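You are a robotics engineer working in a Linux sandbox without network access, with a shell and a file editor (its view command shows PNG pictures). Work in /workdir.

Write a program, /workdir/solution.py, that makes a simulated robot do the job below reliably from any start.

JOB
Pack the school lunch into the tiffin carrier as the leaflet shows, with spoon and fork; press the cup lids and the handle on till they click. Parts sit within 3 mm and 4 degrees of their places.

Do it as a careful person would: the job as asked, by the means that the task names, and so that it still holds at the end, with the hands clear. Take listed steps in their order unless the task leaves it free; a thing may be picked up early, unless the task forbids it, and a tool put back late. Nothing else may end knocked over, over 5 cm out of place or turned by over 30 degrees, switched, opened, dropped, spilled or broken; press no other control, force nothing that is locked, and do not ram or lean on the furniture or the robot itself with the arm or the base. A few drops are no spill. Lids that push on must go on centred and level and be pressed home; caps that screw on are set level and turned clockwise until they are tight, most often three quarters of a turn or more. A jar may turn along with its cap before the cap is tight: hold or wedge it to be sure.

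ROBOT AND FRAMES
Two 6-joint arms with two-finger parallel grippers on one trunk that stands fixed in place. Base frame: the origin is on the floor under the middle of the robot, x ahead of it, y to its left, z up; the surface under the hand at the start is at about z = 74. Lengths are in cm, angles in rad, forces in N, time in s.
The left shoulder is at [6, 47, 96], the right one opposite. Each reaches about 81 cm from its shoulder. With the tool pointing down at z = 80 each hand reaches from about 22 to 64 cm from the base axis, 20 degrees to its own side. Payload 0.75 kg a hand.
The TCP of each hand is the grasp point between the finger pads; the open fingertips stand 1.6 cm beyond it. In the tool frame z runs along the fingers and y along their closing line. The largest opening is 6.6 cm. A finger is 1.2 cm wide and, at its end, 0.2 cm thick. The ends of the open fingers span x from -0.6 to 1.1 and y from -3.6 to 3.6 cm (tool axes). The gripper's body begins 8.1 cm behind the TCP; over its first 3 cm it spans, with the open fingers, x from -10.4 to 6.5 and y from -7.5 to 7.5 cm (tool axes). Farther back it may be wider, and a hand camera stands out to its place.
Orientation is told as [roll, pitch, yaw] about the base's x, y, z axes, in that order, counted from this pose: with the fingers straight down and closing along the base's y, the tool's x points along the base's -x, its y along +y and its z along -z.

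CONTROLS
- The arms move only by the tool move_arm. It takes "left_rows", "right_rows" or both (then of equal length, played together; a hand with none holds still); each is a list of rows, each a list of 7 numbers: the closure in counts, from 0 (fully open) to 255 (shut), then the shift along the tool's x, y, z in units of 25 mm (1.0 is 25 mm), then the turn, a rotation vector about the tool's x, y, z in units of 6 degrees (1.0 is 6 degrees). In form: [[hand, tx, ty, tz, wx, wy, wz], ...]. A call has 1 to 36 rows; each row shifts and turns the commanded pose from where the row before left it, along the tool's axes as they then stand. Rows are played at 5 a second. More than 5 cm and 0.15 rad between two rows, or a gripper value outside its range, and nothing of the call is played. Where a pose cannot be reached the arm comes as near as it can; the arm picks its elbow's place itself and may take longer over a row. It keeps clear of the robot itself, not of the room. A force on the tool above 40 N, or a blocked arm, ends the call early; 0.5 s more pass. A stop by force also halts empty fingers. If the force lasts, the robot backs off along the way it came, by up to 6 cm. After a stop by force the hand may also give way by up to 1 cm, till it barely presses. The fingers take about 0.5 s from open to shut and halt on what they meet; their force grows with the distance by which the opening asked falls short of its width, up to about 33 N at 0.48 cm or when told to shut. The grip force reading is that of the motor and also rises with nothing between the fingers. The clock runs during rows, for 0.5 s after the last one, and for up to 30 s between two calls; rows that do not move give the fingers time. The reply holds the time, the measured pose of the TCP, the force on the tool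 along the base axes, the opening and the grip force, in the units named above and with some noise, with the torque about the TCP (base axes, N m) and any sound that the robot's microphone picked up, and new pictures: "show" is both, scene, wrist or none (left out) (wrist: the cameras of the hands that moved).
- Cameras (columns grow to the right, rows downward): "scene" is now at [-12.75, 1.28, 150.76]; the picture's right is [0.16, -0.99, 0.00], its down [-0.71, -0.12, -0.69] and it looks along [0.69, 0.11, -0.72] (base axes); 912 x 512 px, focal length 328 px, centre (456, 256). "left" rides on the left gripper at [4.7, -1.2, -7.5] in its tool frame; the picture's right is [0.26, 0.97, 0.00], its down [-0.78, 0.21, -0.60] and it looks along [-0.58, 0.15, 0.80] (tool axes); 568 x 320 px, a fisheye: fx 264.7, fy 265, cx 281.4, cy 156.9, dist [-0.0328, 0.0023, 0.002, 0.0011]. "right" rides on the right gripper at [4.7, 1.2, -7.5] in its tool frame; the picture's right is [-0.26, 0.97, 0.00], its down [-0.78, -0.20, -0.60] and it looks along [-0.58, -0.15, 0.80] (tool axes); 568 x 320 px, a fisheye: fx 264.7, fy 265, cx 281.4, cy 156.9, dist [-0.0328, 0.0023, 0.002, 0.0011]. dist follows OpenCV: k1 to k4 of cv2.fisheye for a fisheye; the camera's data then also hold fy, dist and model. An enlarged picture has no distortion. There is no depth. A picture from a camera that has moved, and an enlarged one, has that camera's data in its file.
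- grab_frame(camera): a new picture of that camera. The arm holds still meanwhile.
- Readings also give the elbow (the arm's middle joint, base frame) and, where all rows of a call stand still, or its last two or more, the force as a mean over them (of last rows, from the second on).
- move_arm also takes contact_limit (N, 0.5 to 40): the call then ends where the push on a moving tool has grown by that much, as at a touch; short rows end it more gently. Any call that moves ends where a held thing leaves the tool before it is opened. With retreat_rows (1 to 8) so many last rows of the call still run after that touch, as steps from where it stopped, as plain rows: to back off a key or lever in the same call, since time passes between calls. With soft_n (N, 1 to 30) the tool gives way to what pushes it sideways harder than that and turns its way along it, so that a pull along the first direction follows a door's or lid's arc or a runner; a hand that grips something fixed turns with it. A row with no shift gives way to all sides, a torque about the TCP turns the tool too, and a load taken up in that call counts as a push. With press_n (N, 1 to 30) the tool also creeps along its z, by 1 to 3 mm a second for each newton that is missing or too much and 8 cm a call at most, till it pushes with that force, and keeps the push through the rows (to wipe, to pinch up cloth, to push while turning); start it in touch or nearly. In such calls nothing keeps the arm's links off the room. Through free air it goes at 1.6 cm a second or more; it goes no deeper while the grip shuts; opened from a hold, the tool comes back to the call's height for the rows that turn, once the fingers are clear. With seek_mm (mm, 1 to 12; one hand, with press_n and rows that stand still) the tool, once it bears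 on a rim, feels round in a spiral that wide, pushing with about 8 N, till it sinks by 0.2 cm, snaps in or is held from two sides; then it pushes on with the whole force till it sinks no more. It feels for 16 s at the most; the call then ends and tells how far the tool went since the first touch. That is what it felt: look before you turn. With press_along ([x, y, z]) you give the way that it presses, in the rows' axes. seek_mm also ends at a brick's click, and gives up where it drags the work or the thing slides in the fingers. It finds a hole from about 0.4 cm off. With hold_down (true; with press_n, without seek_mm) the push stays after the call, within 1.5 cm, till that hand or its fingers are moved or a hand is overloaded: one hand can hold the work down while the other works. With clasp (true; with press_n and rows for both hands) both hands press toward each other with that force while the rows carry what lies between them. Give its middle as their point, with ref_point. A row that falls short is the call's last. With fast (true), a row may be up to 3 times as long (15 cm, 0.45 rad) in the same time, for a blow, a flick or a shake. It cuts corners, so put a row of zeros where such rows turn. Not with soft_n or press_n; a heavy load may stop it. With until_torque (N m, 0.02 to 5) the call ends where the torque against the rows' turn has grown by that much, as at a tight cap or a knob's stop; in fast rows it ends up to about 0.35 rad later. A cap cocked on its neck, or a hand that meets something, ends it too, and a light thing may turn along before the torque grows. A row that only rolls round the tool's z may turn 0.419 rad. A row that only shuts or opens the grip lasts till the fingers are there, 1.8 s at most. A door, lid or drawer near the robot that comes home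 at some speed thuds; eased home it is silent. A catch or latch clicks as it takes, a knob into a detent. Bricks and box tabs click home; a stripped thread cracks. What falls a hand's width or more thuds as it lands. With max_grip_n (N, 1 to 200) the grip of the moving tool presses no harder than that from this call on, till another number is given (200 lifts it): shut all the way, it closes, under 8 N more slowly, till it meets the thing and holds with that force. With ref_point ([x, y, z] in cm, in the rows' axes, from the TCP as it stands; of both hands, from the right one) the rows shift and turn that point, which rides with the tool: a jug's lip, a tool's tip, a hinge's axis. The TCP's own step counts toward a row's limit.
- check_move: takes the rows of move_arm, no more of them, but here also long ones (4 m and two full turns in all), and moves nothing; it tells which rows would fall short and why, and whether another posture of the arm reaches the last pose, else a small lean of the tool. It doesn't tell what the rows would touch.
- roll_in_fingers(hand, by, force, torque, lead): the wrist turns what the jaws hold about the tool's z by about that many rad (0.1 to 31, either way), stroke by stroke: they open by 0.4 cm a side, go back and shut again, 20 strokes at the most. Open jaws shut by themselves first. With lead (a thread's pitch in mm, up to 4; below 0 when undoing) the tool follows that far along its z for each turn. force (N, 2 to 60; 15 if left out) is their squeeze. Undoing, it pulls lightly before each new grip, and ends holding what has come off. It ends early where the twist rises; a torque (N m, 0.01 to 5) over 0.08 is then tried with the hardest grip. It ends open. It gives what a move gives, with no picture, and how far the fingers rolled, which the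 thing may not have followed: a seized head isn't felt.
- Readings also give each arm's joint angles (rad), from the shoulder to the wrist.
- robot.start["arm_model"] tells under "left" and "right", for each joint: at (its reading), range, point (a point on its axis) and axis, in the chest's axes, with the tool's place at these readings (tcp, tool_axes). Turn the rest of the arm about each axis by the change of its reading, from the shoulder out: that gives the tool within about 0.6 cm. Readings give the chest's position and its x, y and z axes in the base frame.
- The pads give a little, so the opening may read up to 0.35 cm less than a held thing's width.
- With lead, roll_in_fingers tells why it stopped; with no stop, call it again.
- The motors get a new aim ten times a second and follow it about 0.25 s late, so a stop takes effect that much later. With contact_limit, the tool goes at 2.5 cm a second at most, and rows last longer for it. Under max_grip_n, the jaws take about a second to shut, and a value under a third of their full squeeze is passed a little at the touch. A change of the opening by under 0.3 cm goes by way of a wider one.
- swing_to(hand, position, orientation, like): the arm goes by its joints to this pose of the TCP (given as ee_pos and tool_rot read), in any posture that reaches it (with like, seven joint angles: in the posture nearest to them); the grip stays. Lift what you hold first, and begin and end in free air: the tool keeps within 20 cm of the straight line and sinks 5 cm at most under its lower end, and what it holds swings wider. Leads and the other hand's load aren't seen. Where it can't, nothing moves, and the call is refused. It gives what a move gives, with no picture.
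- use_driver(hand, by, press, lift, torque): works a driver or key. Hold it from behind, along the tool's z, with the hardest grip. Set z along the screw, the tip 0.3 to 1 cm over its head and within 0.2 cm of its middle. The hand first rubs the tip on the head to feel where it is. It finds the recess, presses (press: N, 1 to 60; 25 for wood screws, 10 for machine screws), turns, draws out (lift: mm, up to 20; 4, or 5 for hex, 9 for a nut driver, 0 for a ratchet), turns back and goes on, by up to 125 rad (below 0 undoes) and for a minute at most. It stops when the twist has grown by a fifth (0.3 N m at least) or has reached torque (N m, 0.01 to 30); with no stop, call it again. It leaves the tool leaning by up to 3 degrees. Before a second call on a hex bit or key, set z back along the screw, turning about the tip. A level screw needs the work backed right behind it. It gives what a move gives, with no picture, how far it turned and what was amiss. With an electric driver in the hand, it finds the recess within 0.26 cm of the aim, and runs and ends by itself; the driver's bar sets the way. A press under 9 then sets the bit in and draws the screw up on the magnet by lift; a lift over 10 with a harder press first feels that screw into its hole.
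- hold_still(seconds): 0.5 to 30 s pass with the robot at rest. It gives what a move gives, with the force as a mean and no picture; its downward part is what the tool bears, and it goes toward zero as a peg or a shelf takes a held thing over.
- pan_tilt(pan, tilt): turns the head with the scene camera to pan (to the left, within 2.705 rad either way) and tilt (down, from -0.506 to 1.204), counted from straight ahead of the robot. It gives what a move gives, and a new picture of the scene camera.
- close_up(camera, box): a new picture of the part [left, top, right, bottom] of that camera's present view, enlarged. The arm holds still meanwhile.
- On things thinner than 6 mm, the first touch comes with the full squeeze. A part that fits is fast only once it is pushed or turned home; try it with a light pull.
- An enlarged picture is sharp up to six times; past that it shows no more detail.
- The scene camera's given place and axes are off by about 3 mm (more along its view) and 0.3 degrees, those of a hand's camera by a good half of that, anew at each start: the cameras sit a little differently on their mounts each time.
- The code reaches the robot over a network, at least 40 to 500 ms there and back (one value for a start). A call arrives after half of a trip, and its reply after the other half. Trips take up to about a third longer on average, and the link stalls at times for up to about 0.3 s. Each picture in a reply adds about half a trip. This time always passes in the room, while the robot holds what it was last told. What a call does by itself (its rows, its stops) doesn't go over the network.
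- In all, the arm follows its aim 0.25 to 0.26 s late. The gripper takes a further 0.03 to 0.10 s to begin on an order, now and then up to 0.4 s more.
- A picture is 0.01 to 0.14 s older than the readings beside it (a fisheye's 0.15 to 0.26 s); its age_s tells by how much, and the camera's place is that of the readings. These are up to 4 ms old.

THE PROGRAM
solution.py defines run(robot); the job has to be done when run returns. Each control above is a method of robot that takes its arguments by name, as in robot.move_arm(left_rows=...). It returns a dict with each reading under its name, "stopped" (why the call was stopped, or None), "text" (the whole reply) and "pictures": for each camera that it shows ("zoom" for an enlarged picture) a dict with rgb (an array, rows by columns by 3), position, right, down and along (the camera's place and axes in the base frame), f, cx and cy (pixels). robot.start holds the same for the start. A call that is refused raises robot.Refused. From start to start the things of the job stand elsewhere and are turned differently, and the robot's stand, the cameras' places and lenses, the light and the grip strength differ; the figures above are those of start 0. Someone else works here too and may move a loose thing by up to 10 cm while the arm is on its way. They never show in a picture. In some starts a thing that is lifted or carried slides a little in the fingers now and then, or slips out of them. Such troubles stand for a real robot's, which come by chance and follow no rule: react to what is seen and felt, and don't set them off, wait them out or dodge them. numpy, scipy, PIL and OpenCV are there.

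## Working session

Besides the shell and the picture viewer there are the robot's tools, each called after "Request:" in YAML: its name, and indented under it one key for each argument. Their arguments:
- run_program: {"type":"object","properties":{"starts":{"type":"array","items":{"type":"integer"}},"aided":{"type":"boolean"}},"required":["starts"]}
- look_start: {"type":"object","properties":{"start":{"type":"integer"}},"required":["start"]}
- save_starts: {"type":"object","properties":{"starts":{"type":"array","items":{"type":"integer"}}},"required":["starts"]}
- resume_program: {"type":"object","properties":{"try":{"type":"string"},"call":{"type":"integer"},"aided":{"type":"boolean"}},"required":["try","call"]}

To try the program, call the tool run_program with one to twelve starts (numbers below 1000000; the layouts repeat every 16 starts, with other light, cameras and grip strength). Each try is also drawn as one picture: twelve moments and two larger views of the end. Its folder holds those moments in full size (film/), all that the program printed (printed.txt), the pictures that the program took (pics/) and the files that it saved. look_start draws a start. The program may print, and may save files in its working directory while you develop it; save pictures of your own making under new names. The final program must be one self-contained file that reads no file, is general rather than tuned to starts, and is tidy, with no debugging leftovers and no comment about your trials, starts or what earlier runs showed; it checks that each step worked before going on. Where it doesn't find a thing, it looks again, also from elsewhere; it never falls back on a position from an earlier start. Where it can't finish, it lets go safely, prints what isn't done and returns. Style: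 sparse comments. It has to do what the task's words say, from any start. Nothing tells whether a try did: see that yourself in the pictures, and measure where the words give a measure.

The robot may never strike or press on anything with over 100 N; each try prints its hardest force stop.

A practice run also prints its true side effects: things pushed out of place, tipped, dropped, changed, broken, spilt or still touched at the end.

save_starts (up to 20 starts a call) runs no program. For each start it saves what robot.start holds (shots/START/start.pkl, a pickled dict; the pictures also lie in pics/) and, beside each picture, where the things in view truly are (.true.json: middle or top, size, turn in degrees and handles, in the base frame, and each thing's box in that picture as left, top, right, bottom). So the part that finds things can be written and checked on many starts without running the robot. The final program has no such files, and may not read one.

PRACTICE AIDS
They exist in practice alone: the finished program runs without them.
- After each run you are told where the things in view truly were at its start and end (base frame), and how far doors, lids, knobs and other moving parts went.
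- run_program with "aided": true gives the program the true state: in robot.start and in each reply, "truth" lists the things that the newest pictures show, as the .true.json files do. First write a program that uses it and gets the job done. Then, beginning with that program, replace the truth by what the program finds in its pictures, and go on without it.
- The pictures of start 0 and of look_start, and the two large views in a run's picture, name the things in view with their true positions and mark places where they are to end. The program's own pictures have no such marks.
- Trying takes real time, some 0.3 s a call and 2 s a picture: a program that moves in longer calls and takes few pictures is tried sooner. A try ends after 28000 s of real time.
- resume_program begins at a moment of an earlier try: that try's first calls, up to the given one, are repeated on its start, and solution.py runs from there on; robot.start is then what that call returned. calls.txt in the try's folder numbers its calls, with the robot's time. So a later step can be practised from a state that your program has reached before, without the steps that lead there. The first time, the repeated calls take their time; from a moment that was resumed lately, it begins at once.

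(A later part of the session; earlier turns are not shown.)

```bash
cd /workdir; cat src/e_find.py src/f_world.py
```

```text
# ---------------------------------------------------------------- finding the things

AREA = 22.0, 76.0, -26.0, 70.0
COUNTS = {"frame": 1, "noodle tin": 1, "divided tin": 1, "plain tin": 1, "lid": 1, "stand": 1, "handle": 1, "egg": 2,
          "fritter": 4, "sauce cup": 1, "stew cup": 1, "cup lid": 2, "tray": 1}
FOOD = "egg", "fritter"
CUTLERY = "spoon", "fork"
# How things lie that have fallen over.
LIES = {"handle": shift(0, 2.4, 1.34) @ turn(0, 1.705), "spoon": shift(-6.5, 0, 0.125) @ turn(1, 1.56),
        "fork": shift(-6.5, 0, 0.125) @ turn(1, np.pi / 2)}
# A patch of colour on a thing: its name, height and half sizes.
PATCHES = {"fritter": ("fritter", 1.45, 1.4, 1.4), "egg": ("yolk", 1.9, 1.1, 1.1), "sauce cup": ("sauce", 2.8, 1.7, 1.7),
           "stew cup": ("stew", 2.8, 1.7, 1.7), "cup lid": ("teal", 1.2, 2.1, 2.1), "closed cup": ("teal", 3.7, 2.1, 2.1),
           "noodle tin": ("noodle", 4.5, 3.5, 3.5), "handle": ("black", 4.0, 3.2, 0.6),
           "stand": ("wood", 3.0, 2.0, 5.0), "tray": ("steel", 0.3, 10.0, 6.3)}


def resting(thing, slide=0.3, bed=None):
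    """A thing that stands on a bed, given by its likely height and the doubt about that; food may also lean."""
    height, lean = thing.pose[2, 3] - TABLE, 0.04 * (thing.kind == "egg")
    bed, rise = bed or ((height, 0.01) if thing.lies() else (height, 0.25) if height > 1.2
                        else (0.15, 0.25) if thing.kind in FOOD else (0, 0.03))
    likely = np.r_[0, 0, bed - height, np.cross(thing.pose[:3, 2], UP) * (lean_of(thing.pose) < 0.5)]
    spread = [slide, slide, rise, lean, lean, 0.3 * slide * bool(thing.shape.turns)]
    return Loose([thing], spread, shift(*thing.pose[:3, 3]), likely=likely)


def slotted(piece, slot):
    """A spoon or fork that stands in a slot, which sets its turn."""
    off = inv(piece.pose) @ slot
    off = off @ turn(2, piece.shape.askew(yaw_of(off)) - yaw_of(off))
    return Loose([piece], [0.15, 0.15, 0.05, 0.03, 0.05, 0.005], likely=untwist(off))


def seated(thing, entry):
    """A part that has been let go in its place."""
    rise, lean = (0.25, 0.04) if entry.guide else (0.06, 0.03 * (thing.kind == "egg"))
    return Loose([thing], [0.3, 0.3, rise, lean, lean, 0.1 * bool(thing.shape.turns)])


def colour_seeds(view, kind):
    name, z, length, width = PATCHES[kind]
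    step = 0.2 if length < 4 else 0.4
    grid = np.stack(np.meshgrid(np.arange(*AREA[:2], step), np.arange(*AREA[2:], step), TABLE + z), -1)[:, :, 0]
    mask, table = (np.float32(view.pick(view.colour(colour) & view.filled, view.project(grid))) for colour in (name, "table"))
    mask, norm, count = (mask - table, np.inf, 1) if kind == "tray" else (mask, 2, COUNTS[kind] + 7)
    n = int((max(length, width) + 3) / step)
    x, y = np.meshgrid(*[np.arange(-n, n + 1) * step] * 2)
    yaws, fits = np.arange(0, np.pi, 0.2) if length != width else [0], []
    for yaw in yaws:
        u, v = x * np.cos(yaw) + y * np.sin(yaw), y * np.cos(yaw) - x * np.sin(yaw)
        inner, near, far = (np.linalg.norm([u / (length + k), v / (width + k)], norm, axis=0) < 1 for k in (0, 1, 2.5))
        fits.append(cv2.filter2D(mask, -1, inner / inner.sum() - (far & ~near) / (far & ~near).sum()))
    on_table = np.minimum(cv2.GaussianBlur(table, (0, 0), (3 + width) / step) / 0.35, 1)
    best = cv2.GaussianBlur(np.max(fits, axis=0), (0, 0), 1.5) * on_table
    best[grid[..., 0] > AREA[1] - 2 * max(0, width - 2.5)] = 0
    top = (best == cv2.dilate(best, np.ones((int(3 / step) | 1,) * 2))) & (best > 0.2)
    seeds = sorted(zip(-best[top], map(tuple, grid[top]), np.argmax(fits, axis=0)[top]))[:count]
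    return [flat(*point[:2], yaw=yaws[i]) for _, point, i in seeds]


def ring_seeds(view, kind):
    found = []
    for x, y in itertools.product(np.arange(AREA[0] + 7, AREA[1], 7.0), np.arange(AREA[2] + 5, AREA[3], 7.0)):
        thing = Thing("plain tin" if "tin" in kind else "lid", flat(x, y))
        found.append((scan([view], thing, 3.6, 0.4), thing.pose))
    return [pose for score, pose in sorted(found, key=lambda item: -item[0])[:9] if score > 0]


def colour_share(views, name, points, others=(), unseen=0.5):
    hits = np.concatenate([view.pick(view.colour(name), view.project(points[view.sees(points, others)])) for view in views])
    return hits.mean() if len(hits) > 4 else unseen


def patch_share(views, kind, pose, others):
    name, z, length, width = PATCHES[kind]
    return colour_share(views, name, apply(pose, np.vstack([ring(length * k, z, 16, width * k) for k in (0.45, 0.9)])), others)


def edge_share(views, thing, others, chosen):
    hits = [np.zeros(0)]
    for view in views:
        marks = view.outline(thing, others)
        marks = marks[chosen(marks)]
        if len(marks):
            offsets, strength = view.peaks(*view.normals(thing.pose, marks)[1:], marks[:, 9:], 3)
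            hits.append(((strength > 0.3) & (np.abs(offsets) < 1.5)).any(1))
    return np.concatenate(hits).sum() / (sum(map(len, hits)) + 1)


def likeness(views, group, others=()):
    """How well a fitted thing's edges and colours agree with the pictures, from 0 to 1."""
    thing = group.things[0]
    others = [other for other in others if other is not thing]
    score = 0.5 + group.support / 2 if thing.kind == "tray" else group.support * min(1, group.count / 25)
    length, width = thing.shape.corners.max(0)[:2] + 1
    around = apply(thing.pose, ring(length, 0, 40, width) * (1.15 if thing.kind == "tray" else 1))
    if thing.lies():
        around = thing.middle() * [1, 1, 0] + ring(9, TABLE, 40)
        score *= min(1, 0.3 + colour_share(views, "table", around, [thing, *others]) / 0.6)
    if thing.kind in CUTLERY:
        score *= min(1, edge_share(views, thing, others, lambda marks: marks[:, 2] > 9) / 0.6)
        score *= 1 - 0.6 * thing.lies() * colour_share(views, "table", apply(thing.pose, segment(UP, UP * 10.5, 0.3)), others)
    elif thing.kind not in FOOD and thing.pose[2, 3] < TABLE + 0.3:
        score *= min(1, 0.3 + colour_share(views, "table", around, [thing, *others]) / 0.6)
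    if thing.kind in PATCHES:
        score *= min(1, patch_share(views, thing.kind, thing.pose, others) / (0.35 if thing.kind in ("stew cup", "tray") else 0.6))
    elif "tin" in thing.kind:
        score *= 1 - patch_share(views, "noodle tin", thing.pose, others)
    if thing.kind == "egg":
        score *= min(1, 0.3 + colour_share(views, "white", apply(thing.pose, ring(2.1, 1.9, 24, 1.7)), others) / 0.5)
    if thing.kind == "stew cup":
        wall = apply(thing.pose, np.vstack([ring(2.3, z, 24) for z in (1.0, 1.7, 2.4)]))
        score *= 1 - 0.7 * colour_share(views, "bright", wall, [thing, *others], 0)
    if thing.kind == "divided tin":
        score *= min(1, edge_share(views, thing, others, lambda marks: np.isclose(marks[:, 2], DIVIDER)) / 0.6)
    return score


def still_there(views, group, others):
    """Whether a known thing's edges show where it is expected, or else its edges and colours together."""
    return group.support > (0.3 if group.things[0].kind in ("stand", "tray") else 0.55) or likeness(views, group, others) > 0.33


def overlap(a, b):
    if "tray" in (a.kind, b.kind) and a.kind != b.kind or apart(a.pose, b.pose) > a.shape.radius + b.shape.radius:
        return False
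    if a.pose[2, 3] > TABLE + 2 and (b.shape.radius > 5 or abs(a.pose[2, 3] - b.pose[2, 3]) > 1):
        return False
    return any((one.shape.hull.distance(apply(inv(one.pose), other.dots())) < -0.35).mean() > 0.04
               for one, other in ((a, b), (b, a))) or apart(a.pose, b.pose) < 1.5


def in_line(views, a, b):
    """Whether two things of one kind show at the same spot in all pictures."""
    return a.kind == b.kind and all(np.linalg.norm(np.cross(unit(a.middle() - view.eye), b.middle() - view.eye)) < 1.2 for view in views)


def find(views, kind, known, wall, count=1, least=0.42, seeds=None):
    """The best matches for a kind of thing that take no known thing's place."""
    shape, found = SHAPES[kind], []
    turn_step = min(0.3, 0.5 / shape.radius)
    yaws = np.arange(0, 2 * np.pi / shape.turns, turn_step) if shape.turns else np.zeros(1)
    if kind in ("tray", "stand", "handle"):
        yaws = np.arange(-0.35, 0.36, turn_step)
    for view in views:
        for seed in (colour_seeds if kind in PATCHES else ring_seeds)(view, kind) if seeds is None else seeds:
            taken = (np.linalg.norm((seed - other.pose)[:3, 3]) < 1.5 and "tray" not in (kind, other.kind) for other in known)
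            if seed[1, 3] > wall or any(taken):
                continue
            thing = Thing(kind, seed)
            scan([view], thing, {"tray": 1.2, "stand": 2.4, "handle": 1.6, "noodle tin": 2.4}.get(kind, 0.8), 0.4, yaws)
            scan([view], thing, 0.45, 0.15, np.linspace(-0.6, 0.6, 5) * turn_step if shape.turns else (0,), known)
            group = resting(thing)
            adjust(views, [group], known, reach=0.15)
            thing.score = likeness(views, group, known) * (thing.dots()[:, 1].max() < wall + 2)
            found.append(thing)
    chosen = []
    for thing in sorted(found, key=lambda thing: -thing.score):
        if thing.score > least and not any(overlap(thing, other) or in_line(views, thing, other) for other in [*known, *chosen]):
            chosen.append(thing)
    return chosen[:count]


def find_lying(views, lost, known, beds):
    """The matches for a thing that has fallen over near where it was lost; `beds` tells what a pose would be raised by."""
    seeds, matches = [], []
    for x, y in lost.middle()[:2] + list(itertools.product(np.arange(-16, 17, 8.0), repeat=2)):
        if AREA[0] < x < AREA[1]:
            thing = Thing(lost.kind, flat(x, y) @ LIES[lost.kind])
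            seeds.append((scan(views, thing, 4, 0.4, np.arange(0, 2 * np.pi, 0.14)), thing))
    for (_, seed), turned in itertools.product(sorted(seeds, key=first)[-6:], (0, np.pi)):
        thing = Thing(lost.kind, beds(seed.middle()) @ seed.pose)
        scan(views, thing, 1.2, 0.15, turned + np.linspace(-0.1, 0.1, 7), known)
        group = resting(thing)
        adjust(views, [group], known, reach=0.15)
        thing.score = likeness(views, group, known)
        matches += [thing] * bool(thing.score > 0.55 and group.count > 75 and not any(overlap(thing, other) for other in known))
    return matches


def find_stack(views, frame, riders):
    """The matches for a frame with things in it: where it was, and where its edges fit best round about."""
    stack, matches = Thing("frame", frame.pose), []
    stack.shape = copy.copy(frame.shape)
    for part in riders:
        if part.shape.radius > 5:
            stack.shape.take_in(part.shape, inv(frame.pose) @ part.pose)
    for reach, step, yaws in ((1.2, 0.2, np.arange(-0.3, 0.31, 0.04)), (11, 0.4, np.arange(-0.8, 0.81, 0.05))):
        match = copy.copy(stack)
        scan(views, match, reach, step, yaws)
        group = resting(match)
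        adjust(views, [group])
        match.score = group.support
        matches += [match] * bool(group.count > 250 and group.support > 0.58)
    return matches


def left_edge(view):
    """The y at which the table's colour ends on the left."""
    x, y = np.meshgrid(np.arange(30, 80.0), np.arange(50, 85, 0.2), indexing="ij")
    yellow = view.pick(view.lab, view.project(np.dstack([x, y, np.full_like(x, TABLE)])))[..., 2]
    step = cv2.filter2D(yellow, -1, np.repeat([[0.2, -0.2]], 5, axis=1), borderType=cv2.BORDER_REPLICATE)
    return y[0, np.clip(step, 0, 5).mean(0).argmax()]


def clutter(view, things, wall):
    """Dots on all that may stand on the table besides the known things: what hides it, as high as that reaches."""
    free = np.uint8(view.colour("table"))
    for thing in things:
        for piece in [thing.shape.corners] if thing.kind != "frame" else thing.shape.pieces + [ring(6, 0)]:
            outline = cv2.convexHull(np.int32(view.project(apply(thing.pose, piece)) + 0.5))
            cv2.fillConvexPoly(free, outline, 1)
            cv2.polylines(free, [outline], True, 1, int(view.f / 45))
    free = cv2.morphologyEx(cv2.medianBlur(free, 3), cv2.MORPH_CLOSE, np.ones((3, 3)))
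    grid = np.stack(np.meshgrid(np.arange(28, 88.0, 1.5), np.arange(-42, wall - 2, 1.5), np.arange(0.2, 33, 1.5) + TABLE), -1)
    taken = np.cumprod(view.pick(free, view.project(grid)) == 0, axis=2) > 0
    return grid[taken & ~binary_erosion(taken, border_value=1)]


# ---------------------------------------------------------------- the table

MIDDLE = np.array([47.0, 21.0, TABLE + 3])
SLOTS = shift(0, 3.2, 0.6), shift(0, -3.2, 0.6)
POCKETS = shift(-POCKET, 0, 8.5), shift(POCKET, 0, 8.5)
ON_RIM = 0.2, 0.25
TINS = "noodle tin", "plain tin", "divided tin"


class World:
    """What is known of the table, and the ways to look at it."""

    def __init__(self, link, arms):
        self.link, self.arms = link, arms
        self.head = Camera([0.35, 0.35, 0.6, 0.006, 0.006, 0.006])
        self.things, self.clutter, self.wall = [], np.zeros((0, 3)), np.inf
        self.snags = []
        self.whole = None

    def all(self, *kinds):
        return [thing for thing in self.things if thing.kind in kinds]

    def frame(self):
        return self.all("frame")[0]

    def loads(self):
        for arm in self.arms:
            if arm.load:
                arm.load.pose = arm.pose() @ arm.grip
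        return [arm.load for arm in self.arms if arm.load]

    def riders(self, thing):
        """What stands in the frame, or in the cutlery stand."""
        reach = {"frame": POCKET + 0.5, "stand": 4.2}.get(thing.kind, 0)
        return [other for other in self.things if other is not thing and apart(other.pose, thing.pose) < reach
                and other.pose[2, 3] > TABLE + 0.25 and other not in self.loads()]

    def scene_view(self, picture):
        view = View(picture, self.head, camera_pose(picture))
        view.blockers = [(solid, inv(view.pose) @ pose) for arm in self.arms for solid, pose in arm.body()]
        return view

    def turn_head(self, pan=0.3, tilt=0.8):
        self.whole = self.scene_view(self.link.call("pan_tilt", pan=pan, tilt=tilt)["pictures"]["scene"])
        self.wall = left_edge(self.whole)

    def map_room(self):
        self.whole.update()
        self.wall = left_edge(self.whole) + 0.2
        self.clutter = clutter(self.whole, self.things, self.wall)

    def scene(self, focus=MIDDLE, zoom=2.2):
        half = self.whole.size / 2 / zoom
        middle = np.clip(self.whole.project(focus), half, self.whole.size - half)
        corners = [int(v) for v in np.r_[middle - half, middle + half]]
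        return self.scene_view(self.link.call("close_up", camera="scene", box=corners)["pictures"]["zoom"])

    def hand(self, arm, calibrated=True):
        picture = straightened(self.link.call("grab_frame", camera=arm.side)["pictures"][arm.side])
        q, fingers = arm.read_joints(), [(arm.solid(pieces=3), inv(arm.eye()))]
        if calibrated:
            return View(picture, Camera([0.1] * 3 + [0.003] * 3, arm.gain), arm.camera(q, arm.errors), fingers)
        return View(picture, arm, q, fingers)

    def close_views(self, arm, thing):
        return [self.hand(arm), self.scene(thing.middle(), 5)]

    def fit(self, arm, views, groups, reach=0.3):
        """Fits things to a hand's picture (the first) and others, and learns from it where that hand is."""
        before = views[0].pose
        adjust(views, groups, self.things, [views[0].owner], reach)
        arm.nudge = views[0].pose @ inv(before) @ arm.nudge
        if arm.load:
            arm.grip = inv(arm.pose()) @ arm.load.pose

    def standing(self, thing, slide=0.3):
        """The thing, with all that it carries, as it may move in a fit."""
        if thing.kind == "frame":
            return Loose([thing], [slide, slide, 0, 0, 0, 0.15 * slide], riders=self.riders(thing))
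        if thing.packed:
            return Loose([thing], [slide, slide, 0, 0, 0, 0.2 * slide * bool(thing.shape.turns)])
        for stand, offset in itertools.product(self.all("stand"), SLOTS):
            slot = stand.pose @ offset
            if thing.kind in CUTLERY and apart(slot, thing.pose) < 2 and lean_of(thing.pose) < 0.5:
                return slotted(thing, slot)
        return resting(thing, slide, thing.kind in FOOD and self.bed(thing))

    def bed(self, food):
        """How high above the table food lies, and the doubt about that; None where it isn't known what it lies on."""
        height, tin = food.pose[2, 3] - TABLE, self.open_tin()
        if height > 1.2:
            floor = tin.pose[2, 3] + tin.shape.floor - TABLE if tin else np.inf
            return (floor, 0.06) if abs(height - floor) < 0.5 else None
        for tray in self.all("tray"):
            inside = min(TRAY - np.abs(apply(inv(tray.pose), food.pose[:3, 3])[:2]))
            return (0.38, 0.08) if inside > 1.8 else (0, 0.05) if inside < -1.8 else ON_RIM

    def survey(self, views):
        """Looks for the things that are not known yet."""
        for kind in COUNTS:
            if self.lacking(kind):
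                self.things += (self.with_cutlery(views, find(views, kind, self.things, self.wall, 4, 0.25)) if kind == "stand"
                                else find(views, kind, self.things, self.wall, self.lacking(kind), 0.38))

    def lacking(self, kind):
        return COUNTS[kind] - len(self.all(kind))

    def with_cutlery(self, views, stands):
        """The likeliest stand with the spoon and the fork in their slots; nothing if no stand holds any."""
        others, best = [thing for thing in self.things if thing.kind not in (*CUTLERY, "stand")], (0.12, [])
        for stand, slots in itertools.product(stands, (SLOTS, SLOTS[::-1])):
            pair = [Thing(kind, stand.pose @ offset) for kind, offset in zip(CUTLERY, slots)]
            groups = [slotted(piece, piece.pose) for piece in pair]
            adjust(views, groups, [stand, *others], reach=0.5)
            heads = [edge_share(views, piece, [*others, *pair], lambda marks: marks[:, 2] > 9) for piece in pair]
            best = max(best, (stand.score * np.mean(heads + [group.support for group in groups]), [stand, *pair]), key=first)
        return best[1]

    def sort_cutlery(self, views):
        """Tells which slot of the stand holds the spoon and which the fork."""
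        found = self.with_cutlery(views, self.all("stand"))
        if found:
            self.things = [thing for thing in self.things if thing.kind not in CUTLERY] + found[1:]

    def refresh(self, arm, views):
        """Fits all things that stand about anew, and looks for those that are gone; tells whether any has moved."""
        carried = self.loads() + self.riders(self.frame())
        groups = [self.standing(thing) for thing in self.things if thing not in carried]
        self.fit(arm, views, groups)
        gone = []
        for group in groups:
            thing = group.things[0]
            if group.shows() and still_there(views, group, self.things):
                thing.lost = False
            else:
                group.undo()
                if group.shows() and thing.kind not in CUTLERY and not thing.lost:
                    thing.lost = True
                    gone.append((thing, thing.pose))
        return any([self.find_again(thing, views) and apart(thing.pose, was) > 0.5 for thing, was in gone])

    def open_tin(self):
        tins = [tin for tin in self.all(*TINS, "lid") if tin.packed]
        top = max(tins, key=lambda tin: tin.pose[2, 3], default=None)
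        return top if top and top.kind != "lid" else None

    def tray_rise(self, point):
        return shift(z=0.38 * any((np.abs(apply(inv(tray.pose), point)[:2]) < TRAY).all() for tray in self.all("tray")))

    def find_slotted(self, views, lost, known):
        """The matches for a spoon or fork in the stand or in a pocket of the frame."""
        slots = [stand.pose @ offset for stand in self.all("stand") for offset in SLOTS]
        slots += [self.frame().pose @ offset for offset in POCKETS]
        pieces = [Thing(lost.kind, slot) for slot in slots if apart(slot, lost.pose) < 3]
        for piece in pieces:
            group = slotted(piece, piece.pose)
            adjust(views, [group], known, reach=0.5)
            piece.score = likeness(views, group, known)
        return [piece for piece in pieces if piece.score > 0.45]

    def find_again(self, thing, views):
        """Looks for a lost thing on the table and in the open tin."""
        riders, home, tin = self.riders(thing), thing.pose, self.open_tin()
        known = [other for other in self.things if not other.lost and other is not thing and other not in riders]
        if thing.kind == "frame" and riders:
            matches = find_stack(views, thing, riders)
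        elif thing.kind in CUTLERY:
            matches = self.find_slotted(views, thing, known)
        else:
            matches = [match for match in find(views, thing.kind, known, self.wall, 3, 0.45)
                       if apart(match.pose, home) < 20 or match.score > 0.7]
            if tin and thing.shape.radius < 3 and apart(home, tin.pose) < 16:
                spots = [spot for spot in itertools.product(np.arange(-3.75, 4, 1.5), repeat=2) if np.hypot(*spot) < 4.5]
                seeds = [tin.pose @ shift(*spot, tin.shape.floor + rise) for spot in spots for rise in (0, 1.5, 3.0)]
                seeds = [seed for seed in seeds if patch_share(views, thing.kind, seed, known) > 0.2]
                for match in find(views, thing.kind, known, self.wall, 4, 0.45, seeds):
                    match.score -= 0.15 * abs(match.pose[2, 3] - tin.pose[2, 3] - tin.shape.floor)
                    matches += [match] * bool(match.score > 0.35 and apart(match.pose, tin.pose) < 6.2 - thing.shape.radius)
        if not matches and thing.kind in LIES:
            matches = find_lying(views, thing, known, self.tray_rise)
        if not matches:
            return False
        found = max(matches, key=lambda match: match.score).pose
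        back = yaw_of(home) - yaw_of(found)
        found = found @ turn(2, back - thing.shape.askew(back))
        thing.pose, thing.lost = found, False
        if thing.kind in FOOD:
            adjust(views, [self.standing(thing)], known, reach=0.15)
        for rider in riders:
            rider.pose = found @ inv(home) @ rider.pose
        return True
```

```bash
cd /workdir; cat src/g_plan.py
```

```text
# ---------------------------------------------------------------- planning

NO = -np.inf
CRUISE = 6.5
AROUND = tuple(range(0, 360, 10))
LEVERS = np.array([55, 55, 42, 14, 21, 12])
RANDOM = np.random.default_rng(0)


class Grip(NamedTuple):
    """How a kind of thing is pinched: where, how deep, from which sides, and with what force and play of the fingers."""
    z: float
    depth: float
    widths: tuple
    leans: tuple
    force: float = 200
    loose: float = 0.8
    angles: tuple = AROUND
    out: float = 0.0
    roll: float = 0.0
    cost: float = 0.0
    ahead: float = 0.0


def both(*leans):
    return *leans, *(-lean for lean in leans if lean)


def skimming(z, widths):
    """Grips on the edges of a piece that lies flat: a corner of each fingertip goes down to the table."""
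    return [Grip(z, (widths[0] / 2 - 0.1 - 0.62 * np.cos(np.radians(lean))) / np.sin(np.radians(lean)), widths, both(lean),
                 angles=(0, 180), cost=5 - lean / 25) for lean in (33, 36, 39, 42, 45, 50, 55, 65)]


RIM = [Grip(4.6, 1.0, (0.3, 0.3), both(0, 15, 30, 45), out=out) for out in (5.78, -5.78)]
CUP = [Grip(2.65, 0.55, (4.4, 4.4), both(0, 8, 13, 17, 21, 25, 40), 12, 0.35)]
STEEP = both(0, 15, 30, 33, 36, 39, 42, 45, 48, 51, 55, 60, 65, 75)
GRIPS = {"noodle tin": RIM, "plain tin": RIM, "divided tin": RIM, "stew cup": CUP, "sauce cup": CUP,
         "egg": [Grip(1.75, 0.45, (5.1, 4.1), both(0, 6, 10, 14, 18, 25, 35, 41, 45, 50), 7, 0.4, (0, 90, 180, 270)),
                 Grip(1.6, 0.45, (5.1, 4.1), both(0, 15, 25, 30, 35, 40, 45, 55), 7, 0.4, cost=0.9)],
         "cup lid": [Grip(0.95, 0.4, (5.0, 5.0), both(0, 8, 14, 20, 30, 40), 12, 0.4)],
         "closed cup": [Grip(3.4, 0.4, (5.0, 5.0), both(0, 8, 14, 20, 30), 12, 0.4)],
         "fritter": [Grip(1.6, 0.25, (3.35, 3.35), (15, 18, 22), 7, 0.35),
                     Grip(1.6, 0.25, (3.35, 3.35), (11, -15, -22, *both(0, 8, 30, 40, 50)), 7, 0.35, cost=0.6),
                     Grip(1.45, -0.15, (3.3, 3.3), (20, 25, 30), 7, 0.35, ahead=0.9, cost=1.2),
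                     Grip(1.45, -0.2, (3.2, 3.2), (25, 30), 7, 0.35, ahead=1.05, cost=1.5),
                     Grip(1.45, -0.2, (3.15, 3.15), (25, 30), 7, 0.35, ahead=1.15, cost=2.0),
                     Grip(1.45, -0.45, (3.2, 3.2), (15, 18, 20), 7, 0.35, ahead=0.7, cost=1.7),
                     Grip(1.45, -0.55, (3.15, 3.15), (11, 15, 18, 20), 7, 0.35, ahead=0.7, cost=2.3)],
         "frame": [Grip(16.5, 1.0, (0.3, 1.8), both(0, 15, 30, 45, 60), angles=(90, 270), out=out) for out in (POST, -POST)],
         "lid": [Grip(2.2, 0.45, (2.6, 2.6), both(0, 15, 30, 40, 50))],
         "handle": [Grip(4.0, 0.8, (1.6, 1.6), both(0, 15, 30, 40), angles=(0, 180), roll=roll, cost=2 * abs(roll))
                    for roll in both(0, 0.2, 0.4, 0.6)]
         + [Grip(4.0, 0.3, (1.6, 1.6), both(0, 15, 30), loose=3.6, angles=(0, 180), roll=roll, cost=3 * abs(roll))
            for roll in both(1.35, 1.45)],
         "spoon": [Grip(10.9, 0.7, (0.5, 2.8), STEEP, angles=(0, 180), cost=0.5),
                   Grip(11.6, 0.8, (0.5, 2.8), STEEP, loose=0.6, angles=(90, 270)), *skimming(10.2, (0.5, 2.8))],
         "fork": [Grip(10.9, 0.7, (0.25, 2.2), STEEP, angles=(0, 180), cost=0.5),
                  Grip(11.9, 0.7, (0.25, 2.2), STEEP, angles=(0, 180), cost=0.7),
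                  Grip(11.9, 0.7, (0.25, 2.2), STEEP, loose=0.6, angles=(90, 270)), *skimming(10.6, (0.25, 2.2))]}


class Hold:
    """One way to pinch a thing: the tool's pose in the thing's frame, and the gap of the fingers on it and before it."""
    back = 3.2

    def __init__(self, grip, lean, angle, play):
        lean, angle = np.radians([lean, angle])
        self.grip = grip
        self.tool = (turn(2, angle) @ shift(0, grip.out, grip.z) @ turn(0, grip.roll) @ turn(1, lean) @ DOWN
                     @ shift(grip.ahead - 0.3, 0, grip.depth - TIP))
        self.width = np.hypot(grip.widths[0] * np.sin(angle), grip.widths[1] * np.cos(angle))
        self.wide = min(FULL_GAP, self.width + play)

    def as_found(self, grip, slack=0.3):
        """The hold itself, or a copy that is put right if the thing sits otherwise in the fingers."""
        change = untwist(grip @ self.tool)
        if np.linalg.norm(change[:3]) < slack and np.linalg.norm(change[3:]) < 0.05:
            return self
        hold = copy.copy(self)
        hold.tool = inv(grip)
        return hold

    def approach(self, pose):
        """The tool's poses on the way to a thing: aloft, just before it, and on it."""
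        near = pose @ self.tool @ shift(z=-self.back)
        return [shift(z=max(0, TABLE + CRUISE + TIP - near[2, 3])) @ near, near, pose @ self.tool]


class Space:
    """What an arm has to keep clear of."""

    def __init__(self, world, arm, ignore=(), more=(), give=0.0):
        self.arm, self.give, self.wall, self.snags = arm, give, world.wall, world.snags
        world.loads()
        dots = [thing.dots() for thing in world.things if thing is not arm.load and thing not in ignore]
        for other in world.arms:
            if other is not arm:
                dots += [apply(pose, LIMB_DOTS if solid in (UPPER_ARM, FOREARM) else solid.corners) for solid, pose in other.body()]
        self.dots = np.vstack([world.clutter, *dots, *more]).astype(np.float32)
        self.tall = self.dots[self.dots[:, 2] > TABLE + 8]

    def room(self, q, gap):
        """How far the arm keeps from everything, less an allowance that grows behind the fingertips."""
        arm, solid = self.arm, self.arm.solid(gap)
        _, wrist, T = (arm.base(arm.errors) @ frame for frame in arm.chain(q + arm.errors[:6]))
        corners = apply(T, solid.corners)
        rooms = [3.0, (np.minimum(corners[:, 2] - TABLE, self.wall - corners[:, 1]) - 0.02 * (TIP - solid.corners[:, 2])).min(),
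                 np.maximum(corners[:, 0] - 19, corners[:, 2] - 100).min()]
        local = apply(inv(T), self.dots)
        local = local[(np.abs(local - [-2.4, 0, -10]) < [12, 11, 14.6]).all(1)]
        if len(local):
            rooms.append((solid.distance(local) - 0.02 * np.maximum(TIP - local[:, 2], 0)).min())
        if len(self.tall) and wrist[2, 3] < 114:
            rooms.append(FOREARM.distance(apply(inv(wrist), self.tall)).min())
        return min(rooms) + self.give

    def room_for(self, shape, pose):
        """How far a thing at this pose keeps from everything."""
        local = apply(inv(pose), self.dots)
        local = local[(np.abs(local - UP * shape.height / 2) < [shape.radius + 3, shape.radius + 3, shape.height / 2 + 3]).all(1)]
        return min(shape.hull.distance(local).min(initial=3.0), self.wall - apply(pose, shape.corners)[:, 1].max())

    def ease(self, stops):
        """A mark for a string of tool poses and gaps: 0 at best, NO if one is out of reach or touches."""
        joints = [self.arm.joints(T, max(0.17, 0.3 - self.give)) for T, _ in stops]
        if any(q is None for q in joints) or np.abs(np.diff(joints, axis=0)).max() > 1.0:
            return NO
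        room = 1.0
        for q, (_, gap) in zip(joints, stops):
            room = min(room, self.room(q, gap))
            if room < 0.03:
                return NO
        strain = max(0.6 * max(0, 0.6 + self.arm.crook - q[2]) + max(0, 0.55 - q[4]) + 0.05 * abs(q[3]) + 0.02 * abs(q[5])
                     for q in joints)
        snags = sum(np.linalg.norm(untwist(inv(snag) @ stops[0][0]) / np.repeat([2.5, 0.45], 3)) < 1 for snag in self.snags)
        return 0.136 - 0.15 / (room + 0.1) - strain - 0.5 * snags

    def upright(self, q):
        """Joint angles with the same wrist, at which a load that may spill stands upright."""
        arm = self.arm
        if not arm.load or arm.load.kind in ("spoon", "fork", "handle", "fritter"):
            return q
        wrist = arm.pose(q) @ shift(z=-arm.hand)
        up = (wrist @ arm.grip)[:3, 2]
        excess = max(0, np.arccos(np.clip(up[2], -1, 1)) - max(0.12, lean_of(arm.load.pose)))
        wrist[:3, :3] = cv2.Rodrigues(unit(np.cross(up, UP)) * excess)[0] @ wrist[:3, :3]
        return arm.joints(wrist @ shift(z=arm.hand), 0.2)

    def route(self, goal, gap, margin):
        """A free path of joint angles to the goal, and the room at each of its points; None if none is found."""
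        arm, start = self.arm, self.arm.read_joints()

        def measure(q):
            T = arm.pose(q)
            room, low = self.room(q, gap), apply(T, (0, 0, TIP))[2]
            if arm.load:
                room, low = min(room, self.room_for(arm.load.shape, T @ arm.grip)), apply(T @ arm.grip, arm.load.shape.corners)[:, 2].min()
            return T[:3, 3], room, low

        ends = [measure(start), measure(goal)]

        def walk(a, b):
            """As much of the direct way as is free."""
            way = []
            for share in np.linspace(0, 1, int(np.abs((b - a) * LEVERS).max() / 1.3) + 2)[1:]:
                q = b if share == 1 else self.upright(a + (b - a) * share)
                if q is None or np.abs(q - (way[-1][0] if way else a)).max() > 0.3:
                    return way, False
                place, room, low = measure(q)
                near = [(far, *end[1:]) for end in ends for far in [np.linalg.norm(place - end[0])] if far < 12]
                if (room < min([margin] + [tight - 0.25 * abs(tight) - 0.03 + 0.05 * margin * far for far, tight, _ in near])
                        or low < min([TABLE + CRUISE] + [end[2] for end in near]) - 0.6):
                    return way, False
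                way.append((q, room))
            return way, True

        trees = [[[start]], [[goal]]]
        corners = [start, goal] if walk(start, goal)[1] else None
        for tries in range(400):
            if corners:
                break
            scatter = min(1, 0.3 + tries / 60) * np.array([0.25, 0.35, 0.35, 0.5, 0.35, 0.6])
            aim = self.upright(start + (goal - start) * RANDOM.random() + scatter * (RANDOM.normal(size=6) - [0, 0.6, 0, 0, 0, 0]))
            branches = []
            for tree in trees if tries % 2 else trees[::-1]:
                if aim is None or not arm.easy(aim):
                    break
                branch = min(tree, key=lambda branch: np.linalg.norm((branch[-1] - aim) * LEVERS))
                way, whole = walk(branch[-1], aim)
                if not way:
                    break
                aim = way[-1][0] if whole else way[len(way) * 2 // 3][0]
                tree.append(branch + [aim])
                branches.append(tree[-1])
            else:
                if whole:
                    out, back = branches if tries % 2 else branches[::-1]
                    corners = out + back[-2::-1]
        if not corners:
            return None
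        path, at = [], 0
        while at < len(corners) - 1:
            for to in range(len(corners) - 1, at, -1):
                way, whole = walk(corners[at], corners[to])
                if whole:
                    break
            path += way + [(corners[to], 1.0)] * (not whole)
            at = to
        return [q for q, _ in path], np.array([room for _, room in path])


class Entry(NamedTuple):
    """How a part gets to its place: from how high and from which sides, how deep it is guided, how far it may fall,
    and by what share it follows the part beneath where that is off the frame's axis."""
    rise: float
    sides: tuple = ()
    guide: float = 0.0
    drops: tuple = (0,)
    follows: float = 0.55
    clicks: bool = False


class Place:
    """Where a kind of thing is to stand: on the table, or in the frame and on the part in the place `base`."""

    def __init__(self, kind, offset, frame=None, base=None, entry=Entry(CRUISE)):
        self.kind, self.offset, self.frame, self.base, self.entry = kind, offset, frame, base, entry
        self.yaws = np.linspace(0, 2 * np.pi, SHAPES[kind].turns or len(AROUND), endpoint=False)
        self.thing = None
        self.filled = self.checked = self.near = False
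        self.tries, self.astray = 0, np.zeros(2)

    @property
    def pose(self):
        if not self.frame:
            return self.offset
        base, drift = self.base, np.eye(4)
        if base and base.filled:
            off = inv(self.frame.pose @ base.offset) @ base.thing.pose
            drift = flat(*self.entry.follows * np.array([*off[:2, 3], 0, base.thing.shape.askew(yaw_of(off))]))
        return self.frame.pose @ drift @ self.offset

    def close_by(self, thing):
        """The place as a thing enters it that is nearly there already; None for a thing that is farther off."""
        aside, height, lean, askew = self.error(thing)
        if aside > 0.8 or abs(height) > self.entry.guide + 0.6 or max(lean, abs(askew)) > 0.3:
            return None
        place = copy.copy(self)
        place.yaws, place.near = [yaw_of(inv(self.pose) @ thing.pose) - askew], True
        rise, drops = (0.35, (0, 0.2)) if self.entry.drops[0] else (self.entry.guide + 0.7, self.entry.drops)
        place.entry = self.entry._replace(rise=rise, sides=(), drops=drops)
        return place

    def error(self, thing):
        """How far the thing's middle is aside and above its place, and how far it leans and is turned."""
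        T, shape = inv(self.pose) @ thing.pose, thing.shape
        middle = apply(T, UP * shape.height / 2) - UP * shape.height / 2
        return np.hypot(*middle[:2]), middle[2], lean_of(T), shape.askew(yaw_of(T))

    def holds(self, thing):
        """Whether the thing sits well enough; the more tries it has taken, the less is asked beyond what the job does."""
        aside, height, lean, askew = self.error(thing)
        if self.entry.guide:
            return height + lean * min(thing.shape.radius, 5.8) < 0.35 + 0.1 * self.entry.guide and abs(askew) < 0.045 + 0.1 * (self.entry.guide > 1)
        leeway = 0.29 if self.entry.drops[0] else 0.18 + 0.02 * self.tries + 0.06 * self.checked
        return aside < leeway and max(lean, abs(askew)) < 0.055 + 0.01 * self.checked

    def touch(self, handle, eye):
        """Learns from a handle that rests on a post's tip how far it is from where it seems along the eye's line of sight."""
        low = self.entry.guide - apply(inv(self.pose) @ handle.pose, [(-POST, 0, 0), (POST, 0, 0)])[:, 2].max()
        sight = apply(inv(self.pose), eye)
        self.astray = np.clip(low, -0.4, 0.4) * sight[:2] / sight[2]

    def way(self, yaw, side, drop):
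        """The thing's poses on the way in."""
        over = self.pose @ shift(z=self.entry.rise)
        poses = [over @ shift(*side)] * bool(side) + [over, self.pose @ shift(z=drop)]
        return [pose @ turn(2, yaw) for pose in poses]

    def sides(self, space):
        """The offsets from which the thing can come in, each high enough to pass over what stands there."""
        def free(side):
            poses = (self.pose @ shift(*np.multiply(side, share) + UP * self.entry.rise) for share in (1, 0.8, 0.6, 0.4))
            return all(space.room_for(SHAPES[self.kind], pose) > room for pose, room in zip(poses, (0.7, 0.5, 0.2, 0.1)))
        raised = [[(*side, z) for z in (0.4, 3, 8)] for side in self.entry.sides]
        return [next(filter(free, heights), heights[1]) for heights in raised] or [()]

    def best(self, space, hold):
        """The best mark, and the yaw, side and drop that give it."""
        best, loose = (NO, None), hold.width + hold.grip.loose
        for drop, yaw, side in itertools.product(self.entry.drops, self.yaws, self.sides(space)):
            if self.entry.drops[0] - drop > best[0]:
                way = yaw, side, drop
                tools = [pose @ hold.tool for pose in self.way(*way)]
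                stops = [(tools[-1], loose), (tools[-1] @ shift(z=-hold.back), loose),
                         ((tools[-1] + tools[-2]) / 2, hold.width), *((T, hold.width) for T in tools[-2::-1])]
                best = max(best, (space.ease(stops) + self.entry.drops[0] - drop, way), key=first)
        return best


def choose_hold(space, thing, place=None, pose=None, lift=CRUISE, marks=None):
    """The best mark, and the hold that gives it, for taking a thing from `pose` to a place."""
    pose, marks = thing.pose if pose is None else pose, {} if marks is None else marks
    plays = (0.55,) if place and place.near or thing.kind in FOOD and pose[2, 3] > TABLE + 1.2 else (0.55, 1.8)
    options = [(0.007 * abs(lean) + grip.cost + 0.5 * (play < 1), lean, play, grip)
               for grip in GRIPS[thing.kind] for lean in grip.leans for play in plays]
    best = NO, None
    for cost, lean, play, grip in sorted(options):
        if -cost <= best[0]:
            break
        picks = []
        for angle in grip.angles:
            hold = Hold(grip, lean, angle, play)
            stops = [(T, hold.wide) for T in hold.approach(pose)[::-1]] + [(shift(z=lift) @ pose @ hold.tool, hold.width)]
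            picks.append((space.ease(stops), angle, hold))
        for mark, angle, hold in sorted(picks, key=first, reverse=True):
            if mark - cost <= best[0]:
                break
            key = place and (grip, lean, angle % (360 // len(place.yaws)))
            if key not in marks:
                marks[key] = place.best(space, hold)[0] if place else 0
            best = max(best, (mark - cost + marks[key], hold), key=first)
    return best
```

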